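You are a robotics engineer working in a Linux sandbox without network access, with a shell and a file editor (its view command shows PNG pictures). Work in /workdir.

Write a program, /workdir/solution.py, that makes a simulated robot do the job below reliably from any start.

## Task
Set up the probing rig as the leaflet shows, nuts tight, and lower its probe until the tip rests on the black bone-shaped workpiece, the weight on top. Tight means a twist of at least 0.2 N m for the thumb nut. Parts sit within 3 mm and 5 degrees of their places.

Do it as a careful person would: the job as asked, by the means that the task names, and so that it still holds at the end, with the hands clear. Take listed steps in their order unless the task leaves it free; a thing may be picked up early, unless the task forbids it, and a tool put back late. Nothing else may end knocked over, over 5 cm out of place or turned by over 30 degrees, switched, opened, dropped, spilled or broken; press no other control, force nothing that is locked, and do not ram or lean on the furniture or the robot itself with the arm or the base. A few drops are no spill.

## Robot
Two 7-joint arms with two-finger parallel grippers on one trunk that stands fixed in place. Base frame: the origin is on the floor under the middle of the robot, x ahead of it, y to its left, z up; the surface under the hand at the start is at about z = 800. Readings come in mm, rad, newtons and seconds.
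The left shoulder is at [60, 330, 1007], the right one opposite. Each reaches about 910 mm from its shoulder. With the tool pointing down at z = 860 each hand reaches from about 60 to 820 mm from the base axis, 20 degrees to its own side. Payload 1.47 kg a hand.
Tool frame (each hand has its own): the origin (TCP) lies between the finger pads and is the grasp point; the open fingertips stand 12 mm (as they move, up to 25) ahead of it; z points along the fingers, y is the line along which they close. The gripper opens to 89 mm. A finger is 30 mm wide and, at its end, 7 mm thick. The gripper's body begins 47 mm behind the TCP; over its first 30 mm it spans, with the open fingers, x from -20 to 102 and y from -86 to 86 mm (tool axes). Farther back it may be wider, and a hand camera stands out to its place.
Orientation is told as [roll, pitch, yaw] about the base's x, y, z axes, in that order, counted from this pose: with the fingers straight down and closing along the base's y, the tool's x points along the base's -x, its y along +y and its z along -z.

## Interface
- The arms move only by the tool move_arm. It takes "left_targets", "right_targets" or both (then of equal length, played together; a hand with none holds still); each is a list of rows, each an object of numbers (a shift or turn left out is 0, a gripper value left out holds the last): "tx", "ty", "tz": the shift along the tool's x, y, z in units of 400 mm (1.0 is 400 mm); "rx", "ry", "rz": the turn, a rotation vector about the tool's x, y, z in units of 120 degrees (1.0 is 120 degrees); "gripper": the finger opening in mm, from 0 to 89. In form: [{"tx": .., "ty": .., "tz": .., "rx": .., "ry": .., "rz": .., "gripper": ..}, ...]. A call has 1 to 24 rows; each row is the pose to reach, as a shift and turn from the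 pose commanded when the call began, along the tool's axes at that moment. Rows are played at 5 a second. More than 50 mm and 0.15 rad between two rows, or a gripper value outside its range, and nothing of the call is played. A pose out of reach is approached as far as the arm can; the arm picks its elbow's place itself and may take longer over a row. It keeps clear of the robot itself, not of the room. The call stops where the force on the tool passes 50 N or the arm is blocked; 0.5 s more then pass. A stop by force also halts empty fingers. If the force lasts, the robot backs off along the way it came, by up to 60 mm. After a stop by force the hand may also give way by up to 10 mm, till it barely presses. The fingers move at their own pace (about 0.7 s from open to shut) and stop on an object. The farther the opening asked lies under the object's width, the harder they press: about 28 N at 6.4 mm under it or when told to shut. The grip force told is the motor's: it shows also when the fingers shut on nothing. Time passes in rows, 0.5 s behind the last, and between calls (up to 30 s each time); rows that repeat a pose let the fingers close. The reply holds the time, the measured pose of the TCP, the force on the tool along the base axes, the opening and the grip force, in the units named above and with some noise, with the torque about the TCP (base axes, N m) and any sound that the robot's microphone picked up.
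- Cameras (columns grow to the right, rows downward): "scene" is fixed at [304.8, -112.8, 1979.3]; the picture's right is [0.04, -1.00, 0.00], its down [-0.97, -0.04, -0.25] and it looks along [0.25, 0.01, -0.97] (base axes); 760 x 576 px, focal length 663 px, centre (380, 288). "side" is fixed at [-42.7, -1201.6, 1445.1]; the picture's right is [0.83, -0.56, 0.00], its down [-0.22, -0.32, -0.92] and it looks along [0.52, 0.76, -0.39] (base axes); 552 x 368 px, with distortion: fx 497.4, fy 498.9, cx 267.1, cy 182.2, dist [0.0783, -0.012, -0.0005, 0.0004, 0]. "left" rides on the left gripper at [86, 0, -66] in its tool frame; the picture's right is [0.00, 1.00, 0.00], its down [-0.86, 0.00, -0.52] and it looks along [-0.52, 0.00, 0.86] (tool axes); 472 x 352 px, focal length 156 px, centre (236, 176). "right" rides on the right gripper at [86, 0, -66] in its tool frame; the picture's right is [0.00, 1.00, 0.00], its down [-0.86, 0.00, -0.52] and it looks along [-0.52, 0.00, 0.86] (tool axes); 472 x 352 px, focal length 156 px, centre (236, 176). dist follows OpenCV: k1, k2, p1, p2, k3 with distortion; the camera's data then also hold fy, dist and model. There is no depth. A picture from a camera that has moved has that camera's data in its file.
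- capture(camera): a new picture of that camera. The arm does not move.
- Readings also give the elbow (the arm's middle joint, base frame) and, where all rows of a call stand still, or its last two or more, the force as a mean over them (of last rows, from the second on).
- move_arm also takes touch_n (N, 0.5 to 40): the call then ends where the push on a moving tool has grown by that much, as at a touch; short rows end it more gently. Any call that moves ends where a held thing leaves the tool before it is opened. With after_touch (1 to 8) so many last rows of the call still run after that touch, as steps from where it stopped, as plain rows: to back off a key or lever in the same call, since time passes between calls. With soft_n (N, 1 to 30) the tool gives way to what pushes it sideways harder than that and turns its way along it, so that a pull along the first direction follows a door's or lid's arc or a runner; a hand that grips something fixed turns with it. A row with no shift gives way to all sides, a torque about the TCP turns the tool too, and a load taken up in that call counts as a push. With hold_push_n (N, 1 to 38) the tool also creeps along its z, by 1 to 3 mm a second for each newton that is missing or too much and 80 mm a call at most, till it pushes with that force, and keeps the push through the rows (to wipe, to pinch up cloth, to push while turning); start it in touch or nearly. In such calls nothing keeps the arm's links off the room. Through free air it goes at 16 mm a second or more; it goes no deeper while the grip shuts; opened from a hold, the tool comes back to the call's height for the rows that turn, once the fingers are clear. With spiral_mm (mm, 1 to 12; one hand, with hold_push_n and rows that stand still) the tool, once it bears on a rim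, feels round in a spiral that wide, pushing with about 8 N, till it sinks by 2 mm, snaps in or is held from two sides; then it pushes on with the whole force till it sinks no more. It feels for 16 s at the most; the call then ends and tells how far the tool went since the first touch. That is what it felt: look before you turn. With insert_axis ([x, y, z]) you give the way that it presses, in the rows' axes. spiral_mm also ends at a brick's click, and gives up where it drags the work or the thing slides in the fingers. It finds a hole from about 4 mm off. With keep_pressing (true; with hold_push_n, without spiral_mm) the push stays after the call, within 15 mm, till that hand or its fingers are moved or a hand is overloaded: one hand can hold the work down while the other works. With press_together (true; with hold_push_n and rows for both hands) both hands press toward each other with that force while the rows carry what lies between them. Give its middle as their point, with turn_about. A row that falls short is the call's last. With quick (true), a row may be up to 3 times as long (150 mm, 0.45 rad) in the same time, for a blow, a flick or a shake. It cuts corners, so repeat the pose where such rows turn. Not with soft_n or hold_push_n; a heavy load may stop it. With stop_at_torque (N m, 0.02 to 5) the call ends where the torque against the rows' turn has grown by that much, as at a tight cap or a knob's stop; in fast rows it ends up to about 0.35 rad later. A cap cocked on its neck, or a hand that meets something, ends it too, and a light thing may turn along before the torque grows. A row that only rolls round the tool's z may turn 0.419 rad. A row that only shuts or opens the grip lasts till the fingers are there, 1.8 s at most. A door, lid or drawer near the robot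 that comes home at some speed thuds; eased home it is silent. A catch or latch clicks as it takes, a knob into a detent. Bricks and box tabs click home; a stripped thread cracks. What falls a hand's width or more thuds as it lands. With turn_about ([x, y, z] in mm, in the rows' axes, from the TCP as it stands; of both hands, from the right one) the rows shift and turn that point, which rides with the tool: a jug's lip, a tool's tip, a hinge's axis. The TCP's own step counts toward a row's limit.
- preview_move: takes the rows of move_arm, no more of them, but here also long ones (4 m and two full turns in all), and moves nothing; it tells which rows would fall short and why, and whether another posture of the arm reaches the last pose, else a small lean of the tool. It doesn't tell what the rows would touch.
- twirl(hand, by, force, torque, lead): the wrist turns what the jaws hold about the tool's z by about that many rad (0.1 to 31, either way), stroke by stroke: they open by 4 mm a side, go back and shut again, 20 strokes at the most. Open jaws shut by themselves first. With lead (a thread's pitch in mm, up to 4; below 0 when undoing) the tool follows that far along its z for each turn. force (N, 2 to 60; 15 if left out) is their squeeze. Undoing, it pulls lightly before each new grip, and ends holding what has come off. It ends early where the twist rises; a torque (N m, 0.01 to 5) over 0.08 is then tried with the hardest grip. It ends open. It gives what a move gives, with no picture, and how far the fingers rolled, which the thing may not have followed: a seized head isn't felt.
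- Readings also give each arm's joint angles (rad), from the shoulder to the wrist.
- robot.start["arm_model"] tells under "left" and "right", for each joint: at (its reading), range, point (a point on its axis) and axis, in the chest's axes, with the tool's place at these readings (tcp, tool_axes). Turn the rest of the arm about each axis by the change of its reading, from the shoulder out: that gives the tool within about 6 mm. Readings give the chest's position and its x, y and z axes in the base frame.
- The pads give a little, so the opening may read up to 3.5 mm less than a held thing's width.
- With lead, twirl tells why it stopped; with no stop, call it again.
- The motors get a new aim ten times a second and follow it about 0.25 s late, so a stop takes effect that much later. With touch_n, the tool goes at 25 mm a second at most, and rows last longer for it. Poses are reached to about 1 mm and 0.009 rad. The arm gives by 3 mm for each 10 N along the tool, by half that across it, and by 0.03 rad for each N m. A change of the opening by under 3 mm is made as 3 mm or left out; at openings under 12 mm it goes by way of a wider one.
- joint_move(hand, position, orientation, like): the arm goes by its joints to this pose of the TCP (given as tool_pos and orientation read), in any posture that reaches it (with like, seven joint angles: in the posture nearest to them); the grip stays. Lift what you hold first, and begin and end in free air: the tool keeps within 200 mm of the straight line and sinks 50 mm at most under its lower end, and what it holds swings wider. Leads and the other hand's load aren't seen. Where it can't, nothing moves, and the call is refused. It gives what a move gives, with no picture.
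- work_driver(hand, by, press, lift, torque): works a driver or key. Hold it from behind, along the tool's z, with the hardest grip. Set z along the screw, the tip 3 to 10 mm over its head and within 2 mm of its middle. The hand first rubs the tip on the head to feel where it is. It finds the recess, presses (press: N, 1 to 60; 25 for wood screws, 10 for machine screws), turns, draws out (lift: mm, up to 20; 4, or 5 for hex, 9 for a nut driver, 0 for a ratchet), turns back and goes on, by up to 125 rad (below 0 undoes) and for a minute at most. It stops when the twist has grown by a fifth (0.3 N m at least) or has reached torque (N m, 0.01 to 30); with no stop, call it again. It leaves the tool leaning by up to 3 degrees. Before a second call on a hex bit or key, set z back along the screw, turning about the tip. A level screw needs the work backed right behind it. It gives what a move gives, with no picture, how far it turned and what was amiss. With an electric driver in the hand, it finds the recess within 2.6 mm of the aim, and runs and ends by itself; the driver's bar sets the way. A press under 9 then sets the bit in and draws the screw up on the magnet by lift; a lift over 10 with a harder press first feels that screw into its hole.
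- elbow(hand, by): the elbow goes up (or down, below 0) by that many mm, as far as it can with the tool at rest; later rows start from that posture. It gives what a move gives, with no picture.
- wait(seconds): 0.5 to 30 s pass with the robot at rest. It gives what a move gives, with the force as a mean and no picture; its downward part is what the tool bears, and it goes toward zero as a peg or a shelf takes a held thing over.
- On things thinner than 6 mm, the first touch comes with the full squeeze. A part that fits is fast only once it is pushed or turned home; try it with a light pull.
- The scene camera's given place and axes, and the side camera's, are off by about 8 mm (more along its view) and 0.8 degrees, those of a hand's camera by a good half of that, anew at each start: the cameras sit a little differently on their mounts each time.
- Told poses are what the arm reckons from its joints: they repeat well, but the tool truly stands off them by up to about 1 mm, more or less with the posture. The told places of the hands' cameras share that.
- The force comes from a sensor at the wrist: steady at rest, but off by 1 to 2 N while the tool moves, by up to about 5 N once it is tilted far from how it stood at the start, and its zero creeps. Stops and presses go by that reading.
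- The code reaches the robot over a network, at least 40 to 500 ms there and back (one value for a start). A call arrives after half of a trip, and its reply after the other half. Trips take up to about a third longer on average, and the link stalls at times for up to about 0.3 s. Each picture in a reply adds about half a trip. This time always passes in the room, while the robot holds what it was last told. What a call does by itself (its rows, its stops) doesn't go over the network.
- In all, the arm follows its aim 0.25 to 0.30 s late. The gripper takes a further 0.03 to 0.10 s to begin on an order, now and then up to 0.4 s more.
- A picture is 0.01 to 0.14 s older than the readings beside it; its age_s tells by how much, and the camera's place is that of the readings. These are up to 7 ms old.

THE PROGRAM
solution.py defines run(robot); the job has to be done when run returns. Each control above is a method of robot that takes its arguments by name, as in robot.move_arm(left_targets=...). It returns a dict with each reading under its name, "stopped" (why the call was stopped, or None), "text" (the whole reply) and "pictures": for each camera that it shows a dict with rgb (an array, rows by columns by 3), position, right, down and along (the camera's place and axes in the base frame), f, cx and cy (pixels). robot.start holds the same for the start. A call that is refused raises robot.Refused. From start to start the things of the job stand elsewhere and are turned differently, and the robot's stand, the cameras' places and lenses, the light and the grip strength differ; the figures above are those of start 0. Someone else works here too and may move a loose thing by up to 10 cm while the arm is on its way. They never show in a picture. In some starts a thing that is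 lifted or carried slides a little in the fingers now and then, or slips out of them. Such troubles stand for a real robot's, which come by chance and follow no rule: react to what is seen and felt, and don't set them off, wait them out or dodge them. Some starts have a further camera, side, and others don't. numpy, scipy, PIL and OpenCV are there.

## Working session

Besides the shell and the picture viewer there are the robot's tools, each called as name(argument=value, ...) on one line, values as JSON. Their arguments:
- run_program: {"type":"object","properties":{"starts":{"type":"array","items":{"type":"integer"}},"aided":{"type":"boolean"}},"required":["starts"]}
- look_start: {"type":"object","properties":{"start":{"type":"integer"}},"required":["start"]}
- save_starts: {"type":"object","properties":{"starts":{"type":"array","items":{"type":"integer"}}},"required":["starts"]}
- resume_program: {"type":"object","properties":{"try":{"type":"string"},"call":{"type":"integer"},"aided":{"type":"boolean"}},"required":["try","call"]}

Start 0 reads:
t: 0.0
left_tool_pos: [378.9, 99.8, 1180.3]
left_orientation: [0.0, 0.0, 0.0]
left_contact_force: [0.0, 0.0, 0.0]
left_wrist_torque: [0.0, 0.0, 0.0]
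left_width: 88.8
left_grasp_force: 0.0
left_joint angles: [0.824, -0.22, -0.164, 1.651, -0.037, 1.707, -2.482]
left_elbow: [57.0, 345.0, 1304.1]
right_tool_pos: [351.6, -172.7, 1128.4]
right_orientation: [0.0, 0.0, 0.0]
right_contact_force: [0.0, 0.0, 0.0]
right_wrist_torque: [0.0, 0.0, 0.0]
right_width: 88.8
right_grasp_force: 0.0
right_joint angles: [1.079, -0.529, -0.405, 2.019, -0.201, 1.614, -2.426]
right_elbow: [28.1, -433.0, 1284.2]
chest position: [-0.2, -0.1, 1007.1]
chest axes: [[1.0, -0.0002, 0.0], [0.0002, 1.0, 0.0], [0.0, 0.0, 1.0]]
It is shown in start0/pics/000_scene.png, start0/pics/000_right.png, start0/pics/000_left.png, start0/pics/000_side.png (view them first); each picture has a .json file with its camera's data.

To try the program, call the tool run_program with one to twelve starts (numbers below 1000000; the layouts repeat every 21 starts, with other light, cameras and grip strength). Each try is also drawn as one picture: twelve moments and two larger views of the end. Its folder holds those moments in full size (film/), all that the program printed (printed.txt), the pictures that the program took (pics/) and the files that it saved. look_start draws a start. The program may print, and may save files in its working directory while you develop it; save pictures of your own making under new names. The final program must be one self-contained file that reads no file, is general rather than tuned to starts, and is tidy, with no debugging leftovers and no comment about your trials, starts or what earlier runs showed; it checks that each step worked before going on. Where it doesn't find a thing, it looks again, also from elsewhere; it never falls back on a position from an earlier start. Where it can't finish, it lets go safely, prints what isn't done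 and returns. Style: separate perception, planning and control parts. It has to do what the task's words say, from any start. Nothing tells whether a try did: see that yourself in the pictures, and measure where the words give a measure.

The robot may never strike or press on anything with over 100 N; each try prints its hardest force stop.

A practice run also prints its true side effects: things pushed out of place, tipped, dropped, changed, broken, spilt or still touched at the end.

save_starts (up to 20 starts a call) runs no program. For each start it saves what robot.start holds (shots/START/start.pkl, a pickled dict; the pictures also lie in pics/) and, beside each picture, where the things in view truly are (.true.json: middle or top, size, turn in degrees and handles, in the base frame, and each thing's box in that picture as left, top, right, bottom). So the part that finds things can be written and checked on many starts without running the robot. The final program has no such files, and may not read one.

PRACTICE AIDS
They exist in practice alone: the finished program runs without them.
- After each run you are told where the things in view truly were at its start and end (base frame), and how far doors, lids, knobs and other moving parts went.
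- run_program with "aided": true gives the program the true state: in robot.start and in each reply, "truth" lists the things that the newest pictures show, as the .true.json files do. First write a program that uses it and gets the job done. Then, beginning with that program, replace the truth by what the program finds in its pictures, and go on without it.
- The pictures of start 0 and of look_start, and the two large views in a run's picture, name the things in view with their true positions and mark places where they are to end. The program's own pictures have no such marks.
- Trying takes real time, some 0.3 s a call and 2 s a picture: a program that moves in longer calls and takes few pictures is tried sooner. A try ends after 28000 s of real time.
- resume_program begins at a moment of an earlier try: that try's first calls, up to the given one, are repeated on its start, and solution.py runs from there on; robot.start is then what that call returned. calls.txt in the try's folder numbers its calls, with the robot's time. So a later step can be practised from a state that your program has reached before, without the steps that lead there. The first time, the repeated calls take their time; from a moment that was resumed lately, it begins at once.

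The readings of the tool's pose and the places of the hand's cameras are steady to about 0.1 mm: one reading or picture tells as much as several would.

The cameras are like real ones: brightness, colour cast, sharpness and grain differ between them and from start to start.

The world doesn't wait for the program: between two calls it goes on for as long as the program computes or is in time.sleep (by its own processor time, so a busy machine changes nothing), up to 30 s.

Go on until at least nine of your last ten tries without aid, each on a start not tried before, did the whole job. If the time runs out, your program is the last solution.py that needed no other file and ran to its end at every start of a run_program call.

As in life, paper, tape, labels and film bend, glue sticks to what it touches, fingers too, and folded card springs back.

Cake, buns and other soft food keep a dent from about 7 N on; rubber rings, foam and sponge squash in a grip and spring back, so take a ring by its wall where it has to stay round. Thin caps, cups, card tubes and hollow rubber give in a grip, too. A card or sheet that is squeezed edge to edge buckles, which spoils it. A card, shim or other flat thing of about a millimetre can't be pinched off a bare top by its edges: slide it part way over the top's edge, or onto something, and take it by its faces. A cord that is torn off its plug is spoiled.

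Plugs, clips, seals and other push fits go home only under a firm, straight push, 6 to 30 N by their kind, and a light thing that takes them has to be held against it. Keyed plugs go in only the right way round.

```bash
cd /workdir; ls -laR . | head -60; cat start0/pics/*.json
```

```text
.:
total 16
drwxr-xr-x  4 agent agent 4096 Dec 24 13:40 .
drwxr-xr-x 22 root  root  4096 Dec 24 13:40 ..
drwxr-xr-x  2 agent agent 4096 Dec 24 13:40 pics
drwxr-xr-x  3 agent agent 4096 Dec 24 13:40 start0

./pics:
total 8
drwxr-xr-x 2 agent agent 4096 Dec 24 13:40 .
drwxr-xr-x 4 agent agent 4096 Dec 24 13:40 ..

./start0:
total 12
drwxr-xr-x 3 agent agent 4096 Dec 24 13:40 .
drwxr-xr-x 4 agent agent 4096 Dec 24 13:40 ..
drwxr-xr-x 2 agent agent 4096 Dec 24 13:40 pics

./start0/pics:
total 1420
drwxr-xr-x 2 agent agent   4096 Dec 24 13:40 .
drwxr-xr-x 3 agent agent   4096 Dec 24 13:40 ..
-rw-r--r-- 1 agent agent    192 Jan  1  1970 000_left.json
-rw-r--r-- 1 agent agent 225274 Jan  1  1970 000_left.png
-rw-r--r-- 1 agent agent    194 Jan  1  1970 000_right.json
-rw-r--r-- 1 agent agent 263044 Jan  1  1970 000_right.png
-rw-r--r-- 1 agent agent    196 Jan  1  1970 000_scene.json
-rw-r--r-- 1 agent agent 612774 Jan  1  1970 000_scene.png
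-rw-r--r-- 1 agent agent    275 Jan  1  1970 000_side.json
-rw-r--r-- 1 agent agent 319929 Jan  1  1970 000_side.png
{"position": [293.5, 99.0, 1246.8], "right": [0.0002, 1.0, 0.0014], "down": [0.8554, -0.0008, 0.5179], "along": [0.5179, 0.0012, -0.8554], "f": 156.2, "cx": 236.0, "cy": 176.0, "age_s": 0.025}{"position": [265.1, -172.0, 1193.8], "right": [0.0003, 1.0, 0.0005], "down": [0.8553, -0.0006, 0.5182], "along": [0.5182, 0.0002, -0.8553], "f": 156.2, "cx": 236.0, "cy": 176.0, "age_s": 0.038}{"position": [304.8, -112.8, 1979.3], "right": [0.043, -0.9991, 0.0], "down": [-0.9677, -0.0416, -0.2487], "along": [0.2485, 0.0107, -0.9686], "f": 663.3, "cx": 380.0, "cy": 288.0, "age_s": 0.054}{"position": [-42.7, -1201.6, 1445.1], "right": [0.8253, -0.5646, 0.0], "down": [-0.219, -0.3201, -0.9217], "along": [0.5204, 0.7607, -0.3879], "f": 497.4, "cx": 267.1, "cy": 182.2, "fy": 498.9, "dist": [0.0783, -0.012, -0.0005, 0.0004, 0], "model": "radial", "age_s": 0.086}
```

View /workdir/start0/pics/000_scene.png

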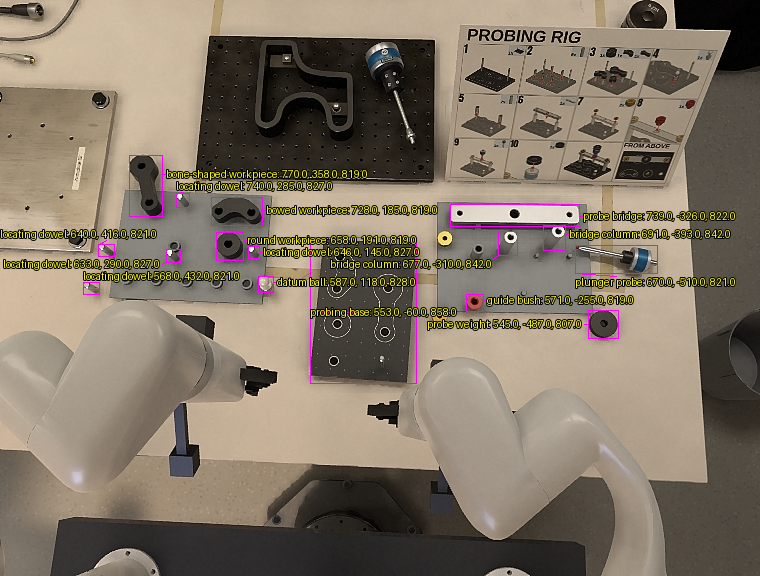

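View /workdir/start0/pics/000_right.png

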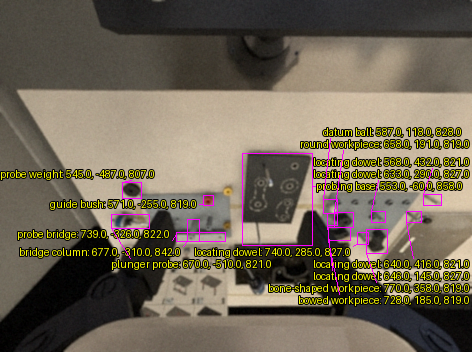

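View /workdir/start0/pics/000_left.png

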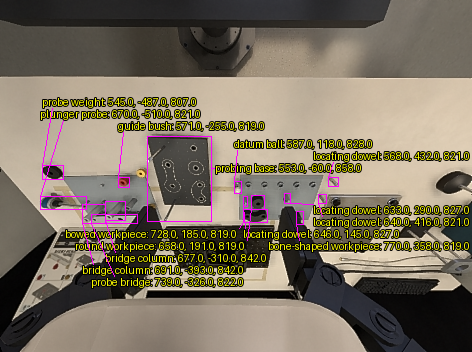

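View /workdir/start0/pics/000_side.png

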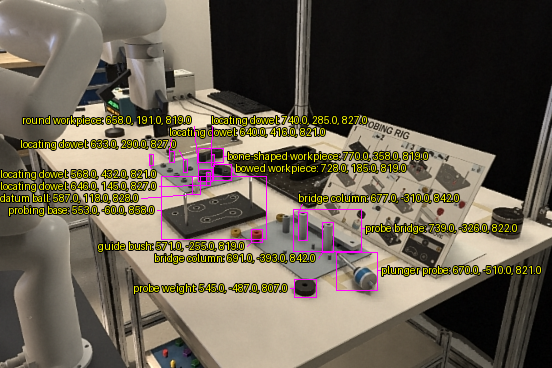

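save_starts(starts=[0,1,2,3,4,5,6,7,8,9,10,11,12,13,14,15,16,17,18,19])

```text
shots/0: start.pkl, pics/000_scene.true.json, pics/000_right.true.json, pics/000_left.true.json, pics/000_side.true.json
shots/1: start.pkl, pics/000_scene.true.json, pics/000_right.true.json, pics/000_left.true.json, pics/000_side.true.json
shots/2: start.pkl, pics/000_scene.true.json, pics/000_right.true.json, pics/000_left.true.json, pics/000_side.true.json
shots/3: start.pkl, pics/000_scene.true.json, pics/000_right.true.json, pics/000_left.true.json, pics/000_side.true.json
shots/4: start.pkl, pics/000_scene.true.json, pics/000_right.true.json, pics/000_left.true.json, pics/000_side.true.json
shots/5: start.pkl, pics/000_scene.true.json, pics/000_right.true.json, pics/000_left.true.json, pics/000_side.true.json
shots/6: start.pkl, pics/000_scene.true.json, pics/000_right.true.json, pics/000_left.true.json, pics/000_side.true.json
shots/7: start.pkl, pics/000_scene.true.json, pics/000_right.true.json, pics/000_left.true.json, pics/000_side.true.json
shots/8: start.pkl, pics/000_scene.true.json, pics/000_right.true.json, pics/000_left.true.json, pics/000_side.true.json
shots/9: start.pkl, pics/000_scene.true.json, pics/000_right.true.json, pics/000_left.true.json, pics/000_side.true.json
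shots/10: start.pkl, pics/000_scene.true.json, pics/000_right.true.json, pics/000_left.true.json, pics/000_side.true.json
shots/11: start.pkl, pics/000_scene.true.json, pics/000_right.true.json, pics/000_left.true.json, pics/000_side.true.json
shots/12: start.pkl, pics/000_scene.true.json, pics/000_right.true.json, pics/000_left.true.json, pics/000_side.true.json
shots/13: start.pkl, pics/000_scene.true.json, pics/000_right.true.json, pics/000_left.true.json, pics/000_side.true.json
shots/14: start.pkl, pics/000_scene.true.json, pics/000_right.true.json, pics/000_left.true.json, pics/000_side.true.json
shots/15: start.pkl, pics/000_scene.true.json, pics/000_right.true.json, pics/000_left.true.json, pics/000_side.true.json
shots/16: start.pkl, pics/000_scene.true.json, pics/000_right.true.json, pics/000_left.true.json, pics/000_side.true.json
shots/17: start.pkl, pics/000_scene.true.json, pics/000_right.true.json, pics/000_left.true.json, pics/000_side.true.json
shots/18: start.pkl, pics/000_scene.true.json, pics/000_right.true.json, pics/000_left.true.json, pics/000_side.true.json
shots/19: start.pkl, pics/000_scene.true.json, pics/000_right.true.json, pics/000_left.true.json, pics/000_side.true.json
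```

```bash
cd /workdir; ls -R shots | head -40; nproc; free -g; python3 -c "import cv2,scipy,numpy,sys;print(cv2.__version__,scipy.__version__,numpy.__version__,sys.version)"; pip list 2>/dev/null
```

```text
shots:
0
1
10
11
12
13
14
15
16
17
18
19
2
3
4
5
6
7
8
9

shots/0:
pics
start.pkl

shots/0/pics:
000_left.json
000_left.png
000_left.true.json
000_right.json
000_right.png
000_right.true.json
000_scene.json
000_scene.png
000_scene.true.json
000_side.json
000_side.png
000_side.true.json

2
               total        used        free      shared  buff/cache   available
Mem:               3           0           3           0           0           3
Swap:              0           0           0
4.12.0 1.16.1 2.3.5 3.13.15 (main, Aug  5 2026, 12:25:43) [GCC 15.3.0]
```

```bash
cd /workdir; python3 -c "
import json,pickle
for t in json.load(open('shots/0/pics/000_scene.true.json')): print(t)
s=pickle.load(open('shots/0/start.pkl','rb'))
for k,v in s.items():
    if k=='pictures':
        for c,p in v.items(): print(c,{a:(b if a!='rgb' else b.shape) for a,b in p.items()})
    else: print(k,repr(v)[:3000])
"
python3 -c "
import cv2
im=cv2.imread('shots/0/pics/000_scene.png')
cv2.imwrite('pics/leaf.png',cv2.resize(im[15:195,435:740],None,fx=5,fy=5,interpolation=cv2.INTER_CUBIC))
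cv2.imwrite('pics/tab.png',cv2.resize(im[140:400,60:680],None,fx=3,fy=3,interpolation=cv2.INTER_CUBIC))
"
```

```text
time_s
things
stopped None
text 't: 0.0\nleft_tool_pos: [378.9, 99.8, 1180.3]\nleft_orientation: [0.0, 0.0, 0.0]\nleft_contact_force: [0.0, 0.0, 0.0]\nleft_wrist_torque: [0.0, 0.0, 0.0]\nleft_width: 88.8\nleft_grasp_force: 0.0\nleft_joint angles: [0.824, -0.22, -0.164, 1.651, -0.037, 1.707, -2.482]\nleft_elbow: [57.0, 345.0, 1304.1]\nright_tool_pos: [351.6, -172.7, 1128.4]\nright_orientation: [0.0, 0.0, 0.0]\nright_contact_force: [0.0, 0.0, 0.0]\nright_wrist_torque: [0.0, 0.0, 0.0]\nright_width: 88.8\nright_grasp_force: 0.0\nright_joint angles: [1.079, -0.529, -0.405, 2.019, -0.201, 1.614, -2.426]\nright_elbow: [28.1, -433.0, 1284.2]\nchest position: [-0.2, -0.1, 1007.1]\nchest axes: [[1.0, -0.0002, 0.0], [0.0002, 1.0, 0.0], [0.0, 0.0, 1.0]]'
t 0.0
left_tool_pos [378.9, 99.8, 1180.3]
left_orientation [0.0, 0.0, 0.0]
left_contact_force [0.0, 0.0, 0.0]
left_wrist_torque [0.0, 0.0, 0.0]
left_width 88.8
left_grasp_force 0.0
left_joint angles [0.824, -0.22, -0.164, 1.651, -0.037, 1.707, -2.482]
left_elbow [57.0, 345.0, 1304.1]
right_tool_pos [351.6, -172.7, 1128.4]
right_orientation [0.0, 0.0, 0.0]
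right_contact_force [0.0, 0.0, 0.0]
right_wrist_torque [0.0, 0.0, 0.0]
right_width 88.8
right_grasp_force 0.0
right_joint angles [1.079, -0.529, -0.405, 2.019, -0.201, 1.614, -2.426]
right_elbow [28.1, -433.0, 1284.2]
chest position [-0.2, -0.1, 1007.1]
chest axes [[1.0, -0.0002, 0.0], [0.0002, 1.0, 0.0], [0.0, 0.0, 1.0]]
scene {'position': array([ 304.8, -112.8, 1979.3]), 'right': array([ 0.043 , -0.9991,  0.    ]), 'down': array([-0.9677, -0.0416, -0.2487]), 'along': array([ 0.2485,  0.0107, -0.9686]), 'f': 663.3, 'cx': 380.0, 'cy': 288.0, 'age_s': 0.054, 'rgb': (576, 760, 3)}
right {'position': array([ 265.1, -172. , 1193.8]), 'right': array([3.e-04, 1.e+00, 5.e-04]), 'down': array([ 8.553e-01, -6.000e-04,  5.182e-01]), 'along': array([ 5.182e-01,  2.000e-04, -8.553e-01]), 'f': 156.2, 'cx': 236.0, 'cy': 176.0, 'age_s': 0.038, 'rgb': (352, 472, 3)}
left {'position': array([ 293.5,   99. , 1246.8]), 'right': array([2.0e-04, 1.0e+00, 1.4e-03]), 'down': array([ 8.554e-01, -8.000e-04,  5.179e-01]), 'along': array([ 0.5179,  0.0012, -0.8554]), 'f': 156.2, 'cx': 236.0, 'cy': 176.0, 'age_s': 0.025, 'rgb': (352, 472, 3)}
side {'position': array([  -42.7, -1201.6,  1445.1]), 'right': array([ 0.8253, -0.5646,  0.    ]), 'down': array([-0.219 , -0.3201, -0.9217]), 'along': array([ 0.5204,  0.7607, -0.3879]), 'f': 497.4, 'cx': 267.1, 'cy': 182.2, 'fy': 498.9, 'dist': array([ 0.0783, -0.012 , -0.0005,  0.0004,  0.    ]), 'model': 'radial', 'age_s': 0.086, 'rgb': (368, 552, 3)}
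arm_model {'left': {'at': [0.82345, -0.21939, -0.16319, 1.65143, -0.03595, 1.70746, -2.48203], 'range': [[-3.05433, 3.05433], [-2.02458, 2.05949], [-3.05433, 3.05433], [-0.05236, 3.15905], [-3.05433, 3.05433], [-1.65806, 3.10669], [-3.05433, 3.05433]], 'point': [[60.0, 330.0, 0.0], [60.0, 330.0, 0.0], [16.6, 376.8, 286.0], [57.3, 345.5, 297.3], [318.9, 146.3, 420.4], [318.9, 146.3, 420.4], [379.0, 99.8, 323.3]], 'axis': [[0.0, 0.0, -1.0], [0.7335, 0.6797, 0.0], [0.148, -0.1596, -0.976], [0.6159, 0.787, -0.0354], [-0.7832, 0.6068, -0.1354], [0.6124, 0.7905, 0.0002], [0.0004, -0.0006, 1.0]], 'slides': [False, False, False, False, False, False, False], 'tcp': [378.9, 99.9, 173.5], 'tool_axes': [[-1.0, -0.0004, 0.0004], [-0.0004, 1.0, 0.0006], [-0.0004, 0.0006, -1.0]]}, 'right': {'at': [1.07861, -0.52814, -0.40474, 2.019, -0.19984, 1.61373, -2.42618], 'range': [[-3.05433, 3.05433], [-2.02458, 2.05949], [-3.05433, 3.05433], [-0.05236, 3.15905], [-3.05433, 3.05433], [-1.65806, 3.10669], [-3.05433, 3.05433]], 'point': [[60.0, -330.0, 0.0], [60.0, -330.0, 0.0], [-9.8, -460.1, 253.1], [28.1, -433.2, 277.4], [294.1, -222.5, 368.1], [294.1, -222.5, 368.1], [351.4, -172.6, 271.1]], 'axis': [[0.0, 0.0, 1.0], [-0.8813, 0.4726, 0.0], [-0.2381, -0.4441, 0.8638], [-0.6493, 0.7342, 0.1984], [0.7541, 0.6553, 0.0432], [-0.6559, 0.7548, 0.0], [0.0001, 0.0002, -1.0]], 'slides': [False, False, False, False, False, False, False], 'tcp': [351.5, -172.6, 121.3], 'tool_axes': [[-1.0, 0.0, -0.0001], [0.0, 1.0, 0.0002], [0.0001, 0.0002, -1.0]]}}
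```

View /workdir/pics/leaf.png

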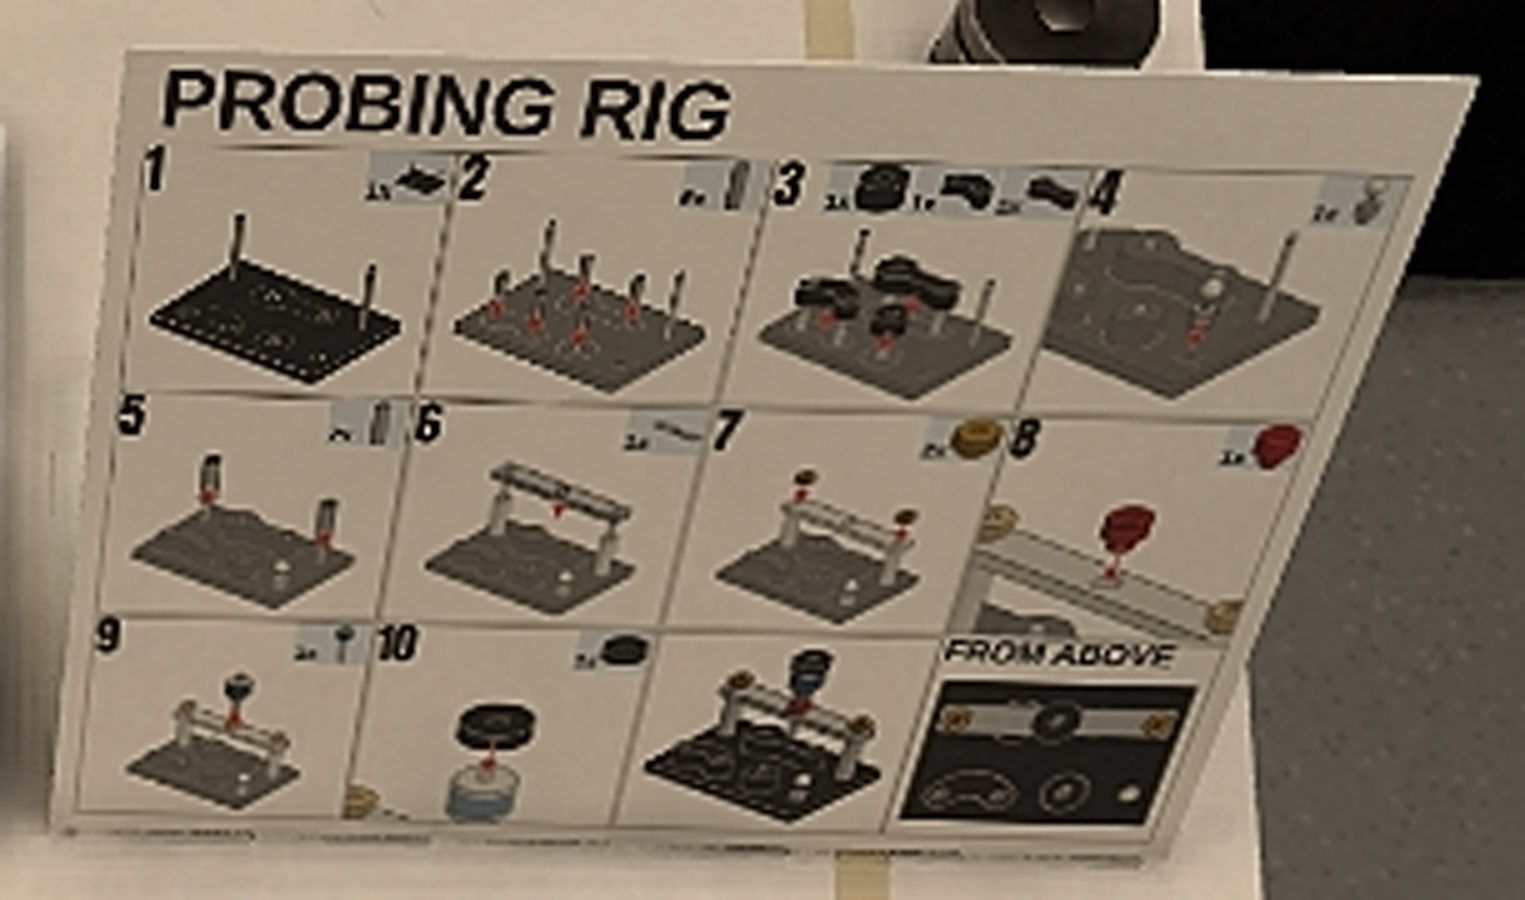

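View /workdir/pics/tab.png

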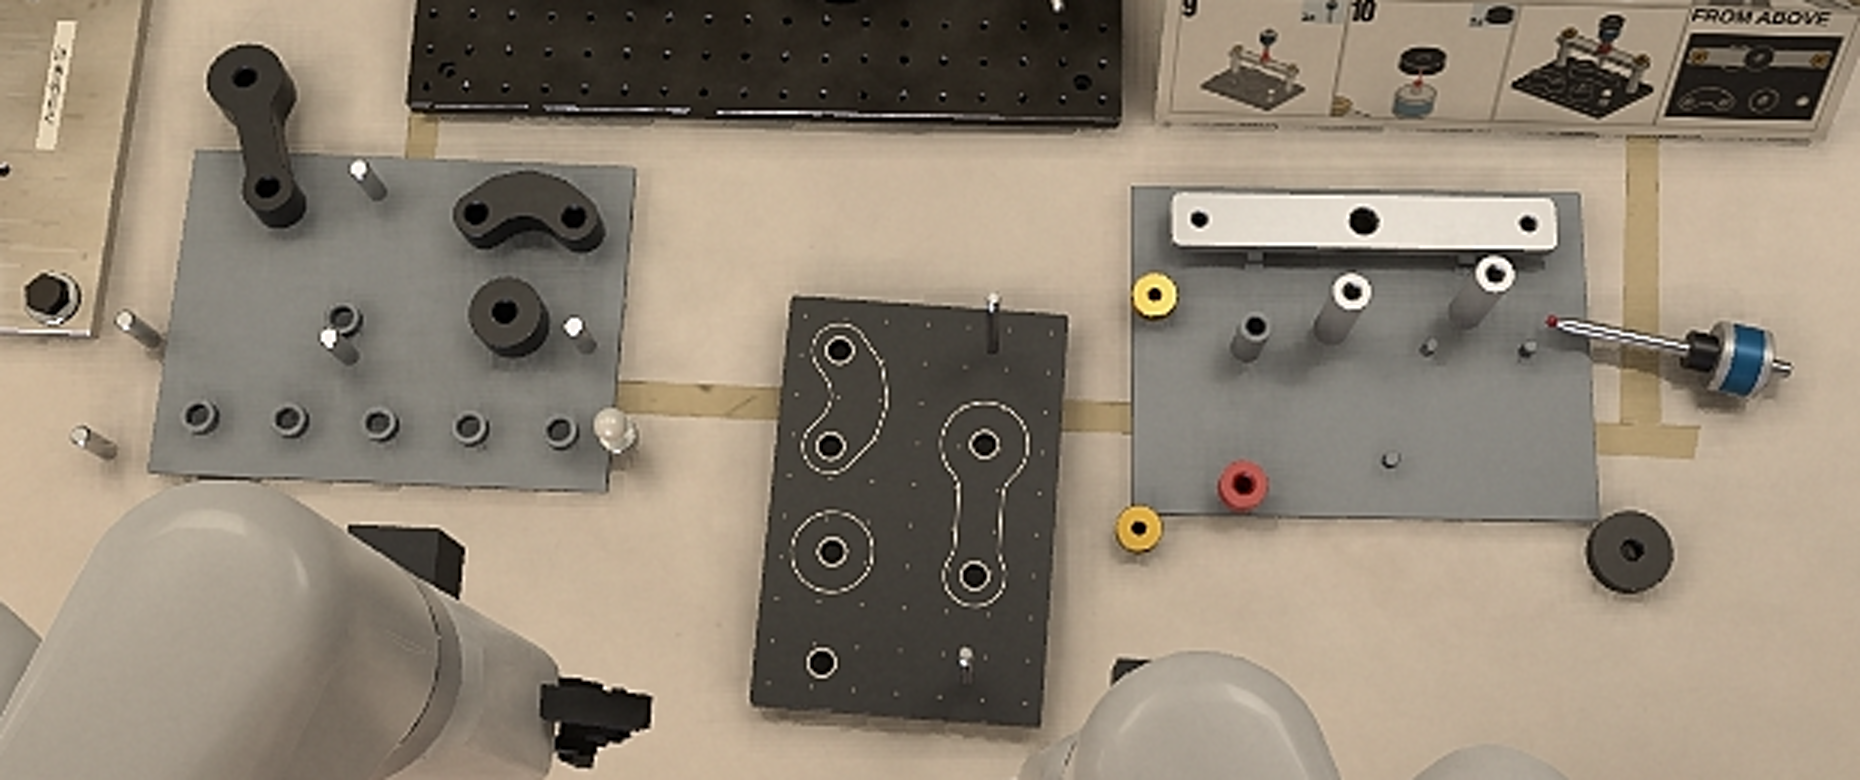

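```bash
cd /workdir; python3 -c "
import json,pickle
for s in (0,1):
  for t in json.load(open(f'shots/{s}/pics/000_scene.true.json'))['things']: print(t)
  print()
"
python3 -c "
import cv2,numpy as np
for k in range(5):
  ims=[cv2.imread(f'shots/{s}/pics/000_scene.png') for s in range(4*k,4*k+4)]
  print([i.shape for i in ims])
  ims=[cv2.resize(i,(760,576)) for i in ims]
  cv2.imwrite(f'pics/m{k}.png',np.vstack([np.hstack(ims[:2]),np.hstack(ims[2:])]))
"
```

```text
{'name': 'probing base', 'centre': [553.0, -60.0, 858.0], 'size': [250.0, 170.0, 116.0], 'yaw': 178.0, 'tilt': 0, 'foot_top_z': [800.0, 916.0], 'box': [310, 237, 416, 383]}
{'name': 'locating dowel', 'centre': [633.0, 290.0, 827.0], 'size': [12.0, 12.0, 42.0], 'yaw': 109.0, 'tilt': 0, 'foot_top_z': [806.0, 848.0], 'box': [166, 249, 180, 262]}
{'name': 'locating dowel', 'centre': [568.0, 432.0, 821.0], 'size': [12.0, 12.0, 42.0], 'yaw': 144.0, 'tilt': 0, 'foot_top_z': [800.0, 842.0], 'box': [83, 282, 99, 294]}
{'name': 'locating dowel', 'centre': [640.0, 416.0, 821.0], 'size': [12.0, 12.0, 42.0], 'yaw': 18.0, 'tilt': 0, 'foot_top_z': [800.0, 842.0], 'box': [98, 244, 114, 256]}
{'name': 'locating dowel', 'centre': [740.0, 285.0, 827.0], 'size': [12.0, 12.0, 42.0], 'yaw': 156.0, 'tilt': 0, 'foot_top_z': [806.0, 848.0], 'box': [176, 193, 189, 207]}
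{'name': 'locating dowel', 'centre': [646.0, 145.0, 827.0], 'size': [12.0, 12.0, 42.0], 'yaw': 92.0, 'tilt': 0, 'foot_top_z': [806.0, 848.0], 'box': [248, 246, 259, 258]}
{'name': 'bone-shaped workpiece', 'centre': [770.0, 358.0, 819.0], 'size': [120.0, 48.0, 26.0], 'yaw': -160.0, 'tilt': 6, 'foot_top_z': [799.0, 838.0], 'box': [129, 155, 162, 216]}
{'name': 'bowed workpiece', 'centre': [728.0, 185.0, 819.0], 'size': [89.0, 44.0, 26.0], 'yaw': -90.0, 'tilt': 0, 'foot_top_z': [806.0, 832.0], 'box': [211, 197, 262, 225]}
{'name': 'round workpiece', 'centre': [658.0, 191.0, 819.0], 'size': [44.0, 44.0, 26.0], 'yaw': 75.0, 'tilt': 0, 'foot_top_z': [806.0, 832.0], 'box': [216, 232, 243, 260]}
{'name': 'datum ball', 'centre': [587.0, 118.0, 828.0], 'size': [22.0, 22.0, 56.0], 'yaw': 52.0, 'tilt': 0, 'foot_top_z': [800.0, 856.0], 'box': [258, 276, 273, 292]}
{'name': 'bridge column', 'centre': [677.0, -310.0, 842.0], 'size': [22.0, 22.0, 72.0], 'yaw': -73.0, 'tilt': 0, 'foot_top_z': [806.0, 878.0], 'box': [498, 231, 517, 255]}
{'name': 'bridge column', 'centre': [691.0, -393.0, 842.0], 'size': [22.0, 22.0, 72.0], 'yaw': -2.0, 'tilt': 0, 'foot_top_z': [806.0, 878.0], 'box': [543, 225, 565, 250]}
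{'name': 'probe bridge', 'centre': [739.0, -326.0, 822.0], 'size': [234.0, 34.0, 12.0], 'yaw': -88.0, 'tilt': 0, 'foot_top_z': [816.0, 828.0], 'box': [450, 204, 579, 226]}
{'name': 'guide bush', 'centre': [571.0, -255.0, 819.0], 'size': [28.0, 28.0, 25.0], 'yaw': 51.0, 'tilt': 0, 'foot_top_z': [806.0, 831.0], 'box': [466, 294, 483, 311]}
{'name': 'plunger probe', 'centre': [670.0, -510.0, 821.0], 'size': [42.0, 42.0, 147.0], 'yaw': -10.0, 'tilt': 90, 'foot_top_z': [800.0, 842.0], 'box': [575, 245, 657, 273]}
{'name': 'probe weight', 'centre': [545.0, -487.0, 807.0], 'size': [48.0, 48.0, 14.0], 'yaw': 52.0, 'tilt': 0, 'foot_top_z': [800.0, 814.0], 'box': [588, 310, 618, 338]}

{'name': 'probing base', 'centre': [560.0, 65.0, 858.0], 'size': [250.0, 170.0, 116.0], 'yaw': -90.0, 'tilt': 0, 'foot_top_z': [800.0, 916.0], 'box': [291, 210, 452, 373]}
{'name': 'locating dowel', 'centre': [490.0, 475.0, 827.0], 'size': [12.0, 12.0, 42.0], 'yaw': -90.0, 'tilt': 0, 'foot_top_z': [806.0, 848.0], 'box': [553, 431, 565, 440]}
{'name': 'locating dowel', 'centre': [473.0, 367.0, 827.0], 'size': [12.0, 12.0, 42.0], 'yaw': 26.0, 'tilt': 0, 'foot_top_z': [806.0, 848.0], 'box': [517, 379, 529, 386]}
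{'name': 'locating dowel', 'centre': [521.0, 502.0, 827.0], 'size': [12.0, 12.0, 42.0], 'yaw': -16.0, 'tilt': 0, 'foot_top_z': [806.0, 848.0], 'box': [551, 455, 564, 465]}
{'name': 'locating dowel', 'centre': [566.0, 339.0, 827.0], 'size': [12.0, 12.0, 42.0], 'yaw': -117.0, 'tilt': 0, 'foot_top_z': [806.0, 848.0], 'box': [468, 403, 478, 411]}
{'name': 'locating dowel', 'centre': [434.0, 301.0, 806.0], 'size': [12.0, 12.0, 42.0], 'yaw': 90.0, 'tilt': 90, 'foot_top_z': [798.0, 814.0], 'box': [500, 331, 520, 350]}
{'name': 'bone-shaped workpiece', 'centre': [668.0, 462.0, 819.0], 'size': [120.0, 48.0, 26.0], 'yaw': -121.0, 'tilt': 8, 'foot_top_z': [799.0, 839.0], 'box': [464, 464, 497, 538]}
{'name': 'bowed workpiece', 'centre': [628.0, 285.0, 819.0], 'size': [89.0, 44.0, 26.0], 'yaw': -90.0, 'tilt': 0, 'foot_top_z': [806.0, 832.0], 'box': [409, 383, 450, 426]}
{'name': 'round workpiece', 'centre': [561.0, 428.0, 819.0], 'size': [44.0, 44.0, 26.0], 'yaw': 163.0, 'tilt': 0, 'foot_top_z': [806.0, 832.0], 'box': [496, 429, 524, 457]}
{'name': 'datum ball', 'centre': [485.0, 519.0, 828.0], 'size': [22.0, 22.0, 56.0], 'yaw': 108.0, 'tilt': 0, 'foot_top_z': [800.0, 856.0], 'box': [570, 445, 589, 460]}
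{'name': 'bridge column', 'centre': [403.0, -319.0, 811.0], 'size': [22.0, 22.0, 72.0], 'yaw': 92.0, 'tilt': 90, 'foot_top_z': [798.0, 824.0], 'box': [279, 71, 314, 105]}
{'name': 'bridge column', 'centre': [588.0, -366.0, 842.0], 'size': [22.0, 22.0, 72.0], 'yaw': -37.0, 'tilt': 0, 'foot_top_z': [806.0, 878.0], 'box': [191, 113, 213, 140]}
{'name': 'probe bridge', 'centre': [635.0, -235.0, 822.0], 'size': [234.0, 34.0, 12.0], 'yaw': -90.0, 'tilt': 0, 'foot_top_z': [816.0, 828.0], 'box': [184, 147, 279, 249]}
{'name': 'guide bush', 'centre': [576.0, -130.0, 818.0], 'size': [28.0, 28.0, 25.0], 'yaw': -98.0, 'tilt': 0, 'foot_top_z': [806.0, 831.0], 'box': [285, 209, 301, 226]}
{'name': 'plunger probe', 'centre': [516.0, -120.0, 830.0], 'size': [42.0, 42.0, 147.0], 'yaw': 154.0, 'tilt': 95, 'foot_top_z': [802.0, 857.0], 'box': [308, 161, 340, 238]}
{'name': 'probe weight', 'centre': [525.0, -388.0, 811.0], 'size': [48.0, 48.0, 14.0], 'yaw': 47.0, 'tilt': 10, 'foot_top_z': [798.0, 823.0], 'box': [211, 90, 238, 117]}

[(576, 760, 3), (576, 760, 3), (576, 760, 3), (576, 760, 3)]
[(576, 760, 3), (576, 760, 3), (576, 760, 3), (576, 760, 3)]
[(576, 760, 3), (576, 760, 3), (576, 760, 3), (576, 760, 3)]
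[(576, 760, 3), (576, 760, 3), (576, 760, 3), (576, 760, 3)]
[(576, 760, 3), (576, 760, 3), (576, 760, 3), (576, 760, 3)]
```

View /workdir/pics/m0.png

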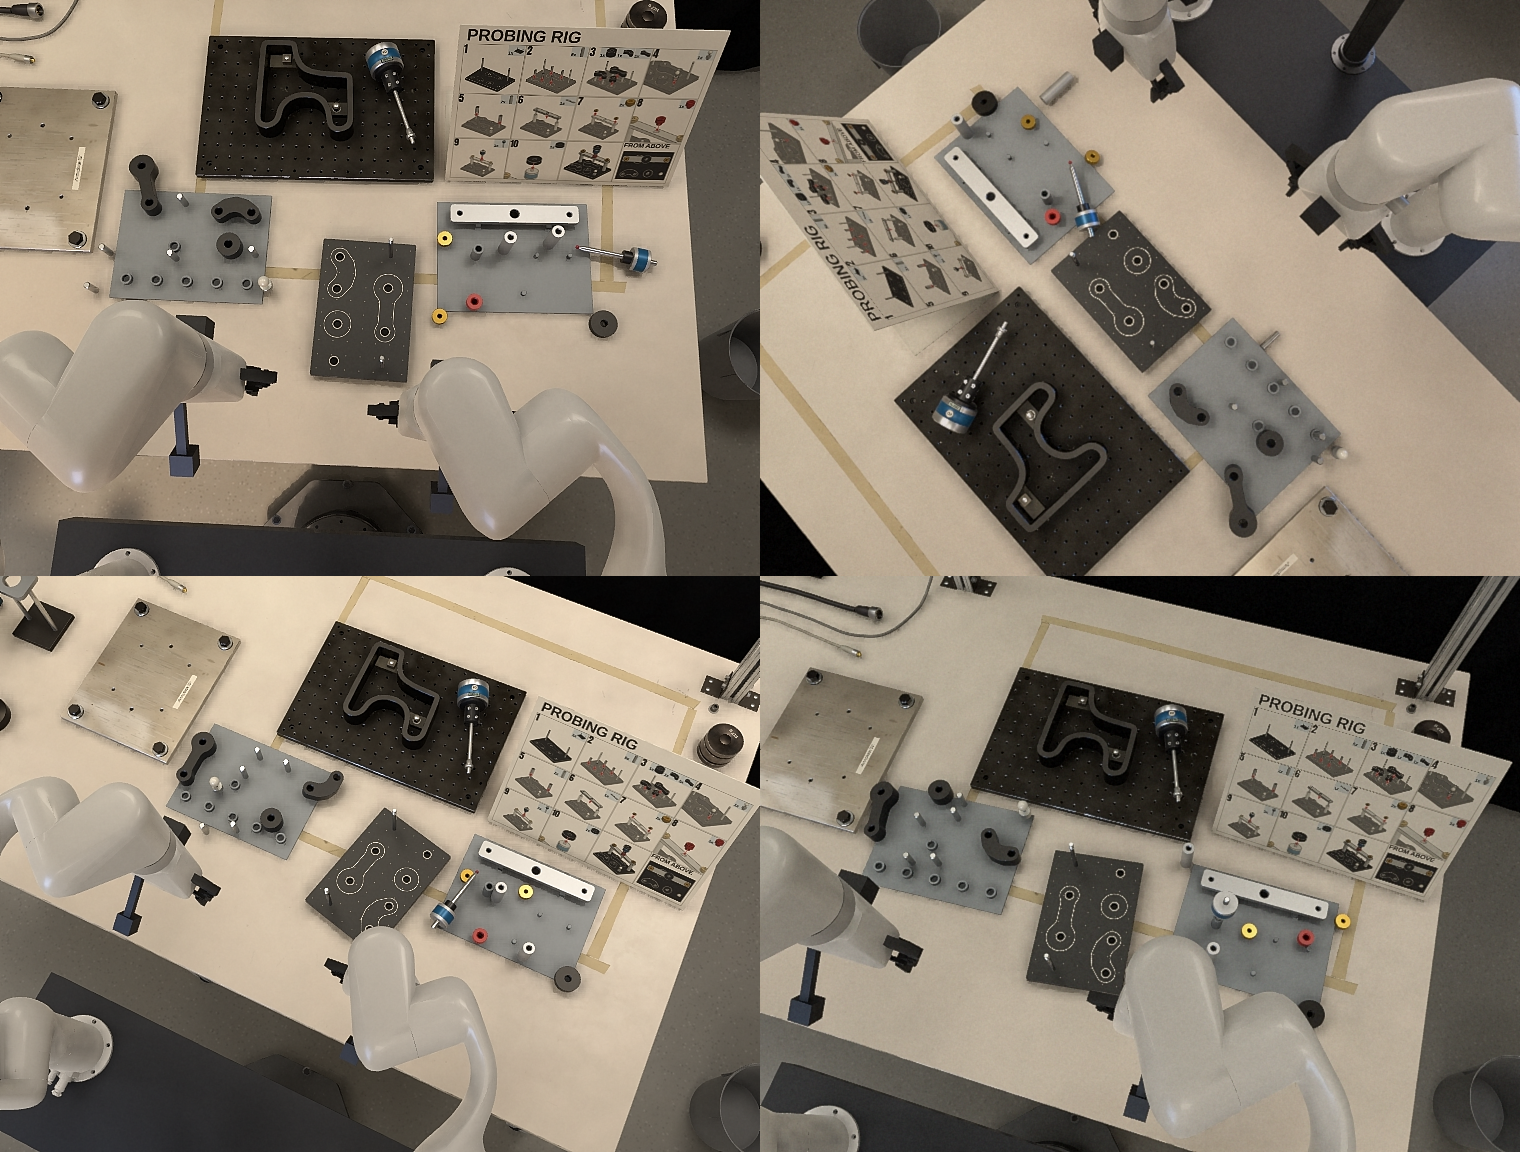

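View /workdir/pics/m1.png

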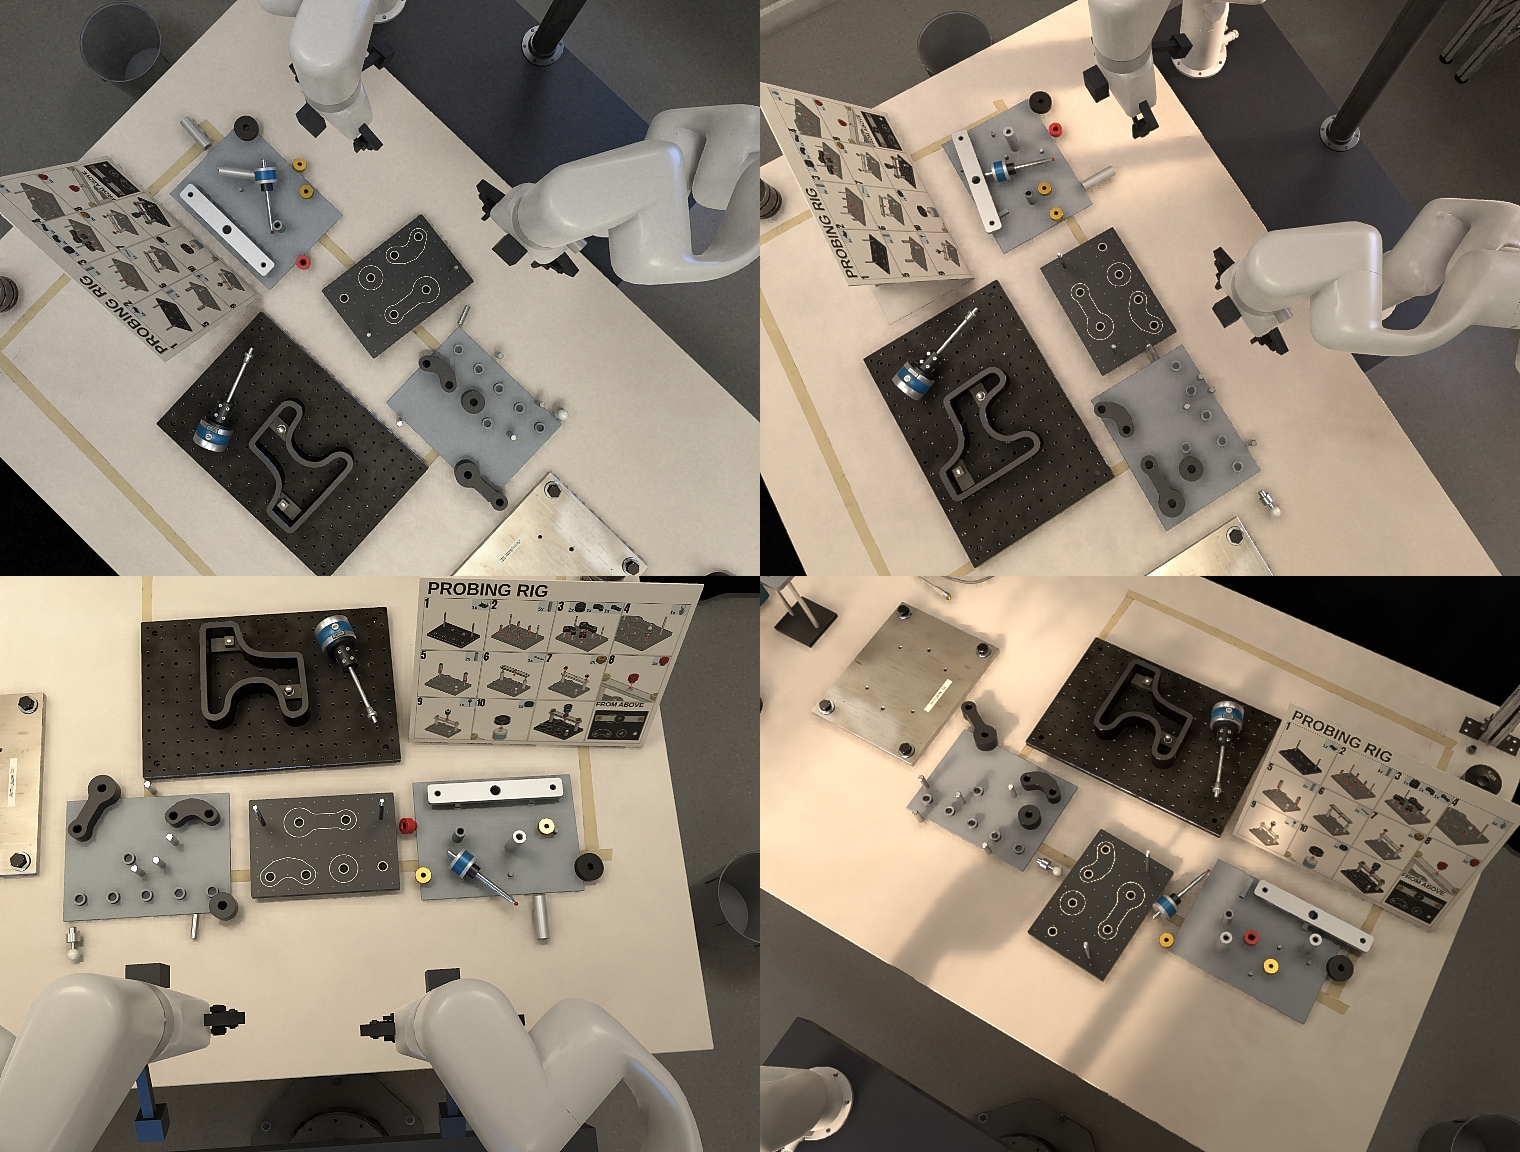

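save_starts(starts=[20,21,22,23,24,25,26,27,28,29,30,31,32,33,34,35,36,37,38,39])

```text
shots/20: start.pkl, pics/000_scene.true.json, pics/000_right.true.json, pics/000_left.true.json, pics/000_side.true.json
shots/21: start.pkl, pics/000_scene.true.json, pics/000_right.true.json, pics/000_left.true.json, pics/000_side.true.json
shots/22: start.pkl, pics/000_scene.true.json, pics/000_right.true.json, pics/000_left.true.json, pics/000_side.true.json
shots/23: start.pkl, pics/000_scene.true.json, pics/000_right.true.json, pics/000_left.true.json, pics/000_side.true.json
shots/24: start.pkl, pics/000_scene.true.json, pics/000_right.true.json, pics/000_left.true.json, pics/000_side.true.json
shots/25: start.pkl, pics/000_scene.true.json, pics/000_right.true.json, pics/000_left.true.json, pics/000_side.true.json
shots/26: start.pkl, pics/000_scene.true.json, pics/000_right.true.json, pics/000_left.true.json, pics/000_side.true.json
shots/27: start.pkl, pics/000_scene.true.json, pics/000_right.true.json, pics/000_left.true.json, pics/000_side.true.json
shots/28: start.pkl, pics/000_scene.true.json, pics/000_right.true.json, pics/000_left.true.json, pics/000_side.true.json
shots/29: start.pkl, pics/000_scene.true.json, pics/000_right.true.json, pics/000_left.true.json, pics/000_side.true.json
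shots/30: start.pkl, pics/000_scene.true.json, pics/000_right.true.json, pics/000_left.true.json, pics/000_side.true.json
shots/31: start.pkl, pics/000_scene.true.json, pics/000_right.true.json, pics/000_left.true.json, pics/000_side.true.json
shots/32: start.pkl, pics/000_scene.true.json, pics/000_right.true.json, pics/000_left.true.json, pics/000_side.true.json
shots/33: start.pkl, pics/000_scene.true.json, pics/000_right.true.json, pics/000_left.true.json, pics/000_side.true.json
shots/34: start.pkl, pics/000_scene.true.json, pics/000_right.true.json, pics/000_left.true.json, pics/000_side.true.json
shots/35: start.pkl, pics/000_scene.true.json, pics/000_right.true.json, pics/000_left.true.json, pics/000_side.true.json
shots/36: start.pkl, pics/000_scene.true.json, pics/000_right.true.json, pics/000_left.true.json, pics/000_side.true.json
shots/37: start.pkl, pics/000_scene.true.json, pics/000_right.true.json, pics/000_left.true.json, pics/000_side.true.json
shots/38: start.pkl, pics/000_scene.true.json, pics/000_right.true.json, pics/000_left.true.json, pics/000_side.true.json
shots/39: start.pkl, pics/000_scene.true.json, pics/000_right.true.json, pics/000_left.true.json, pics/000_side.true.json
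```

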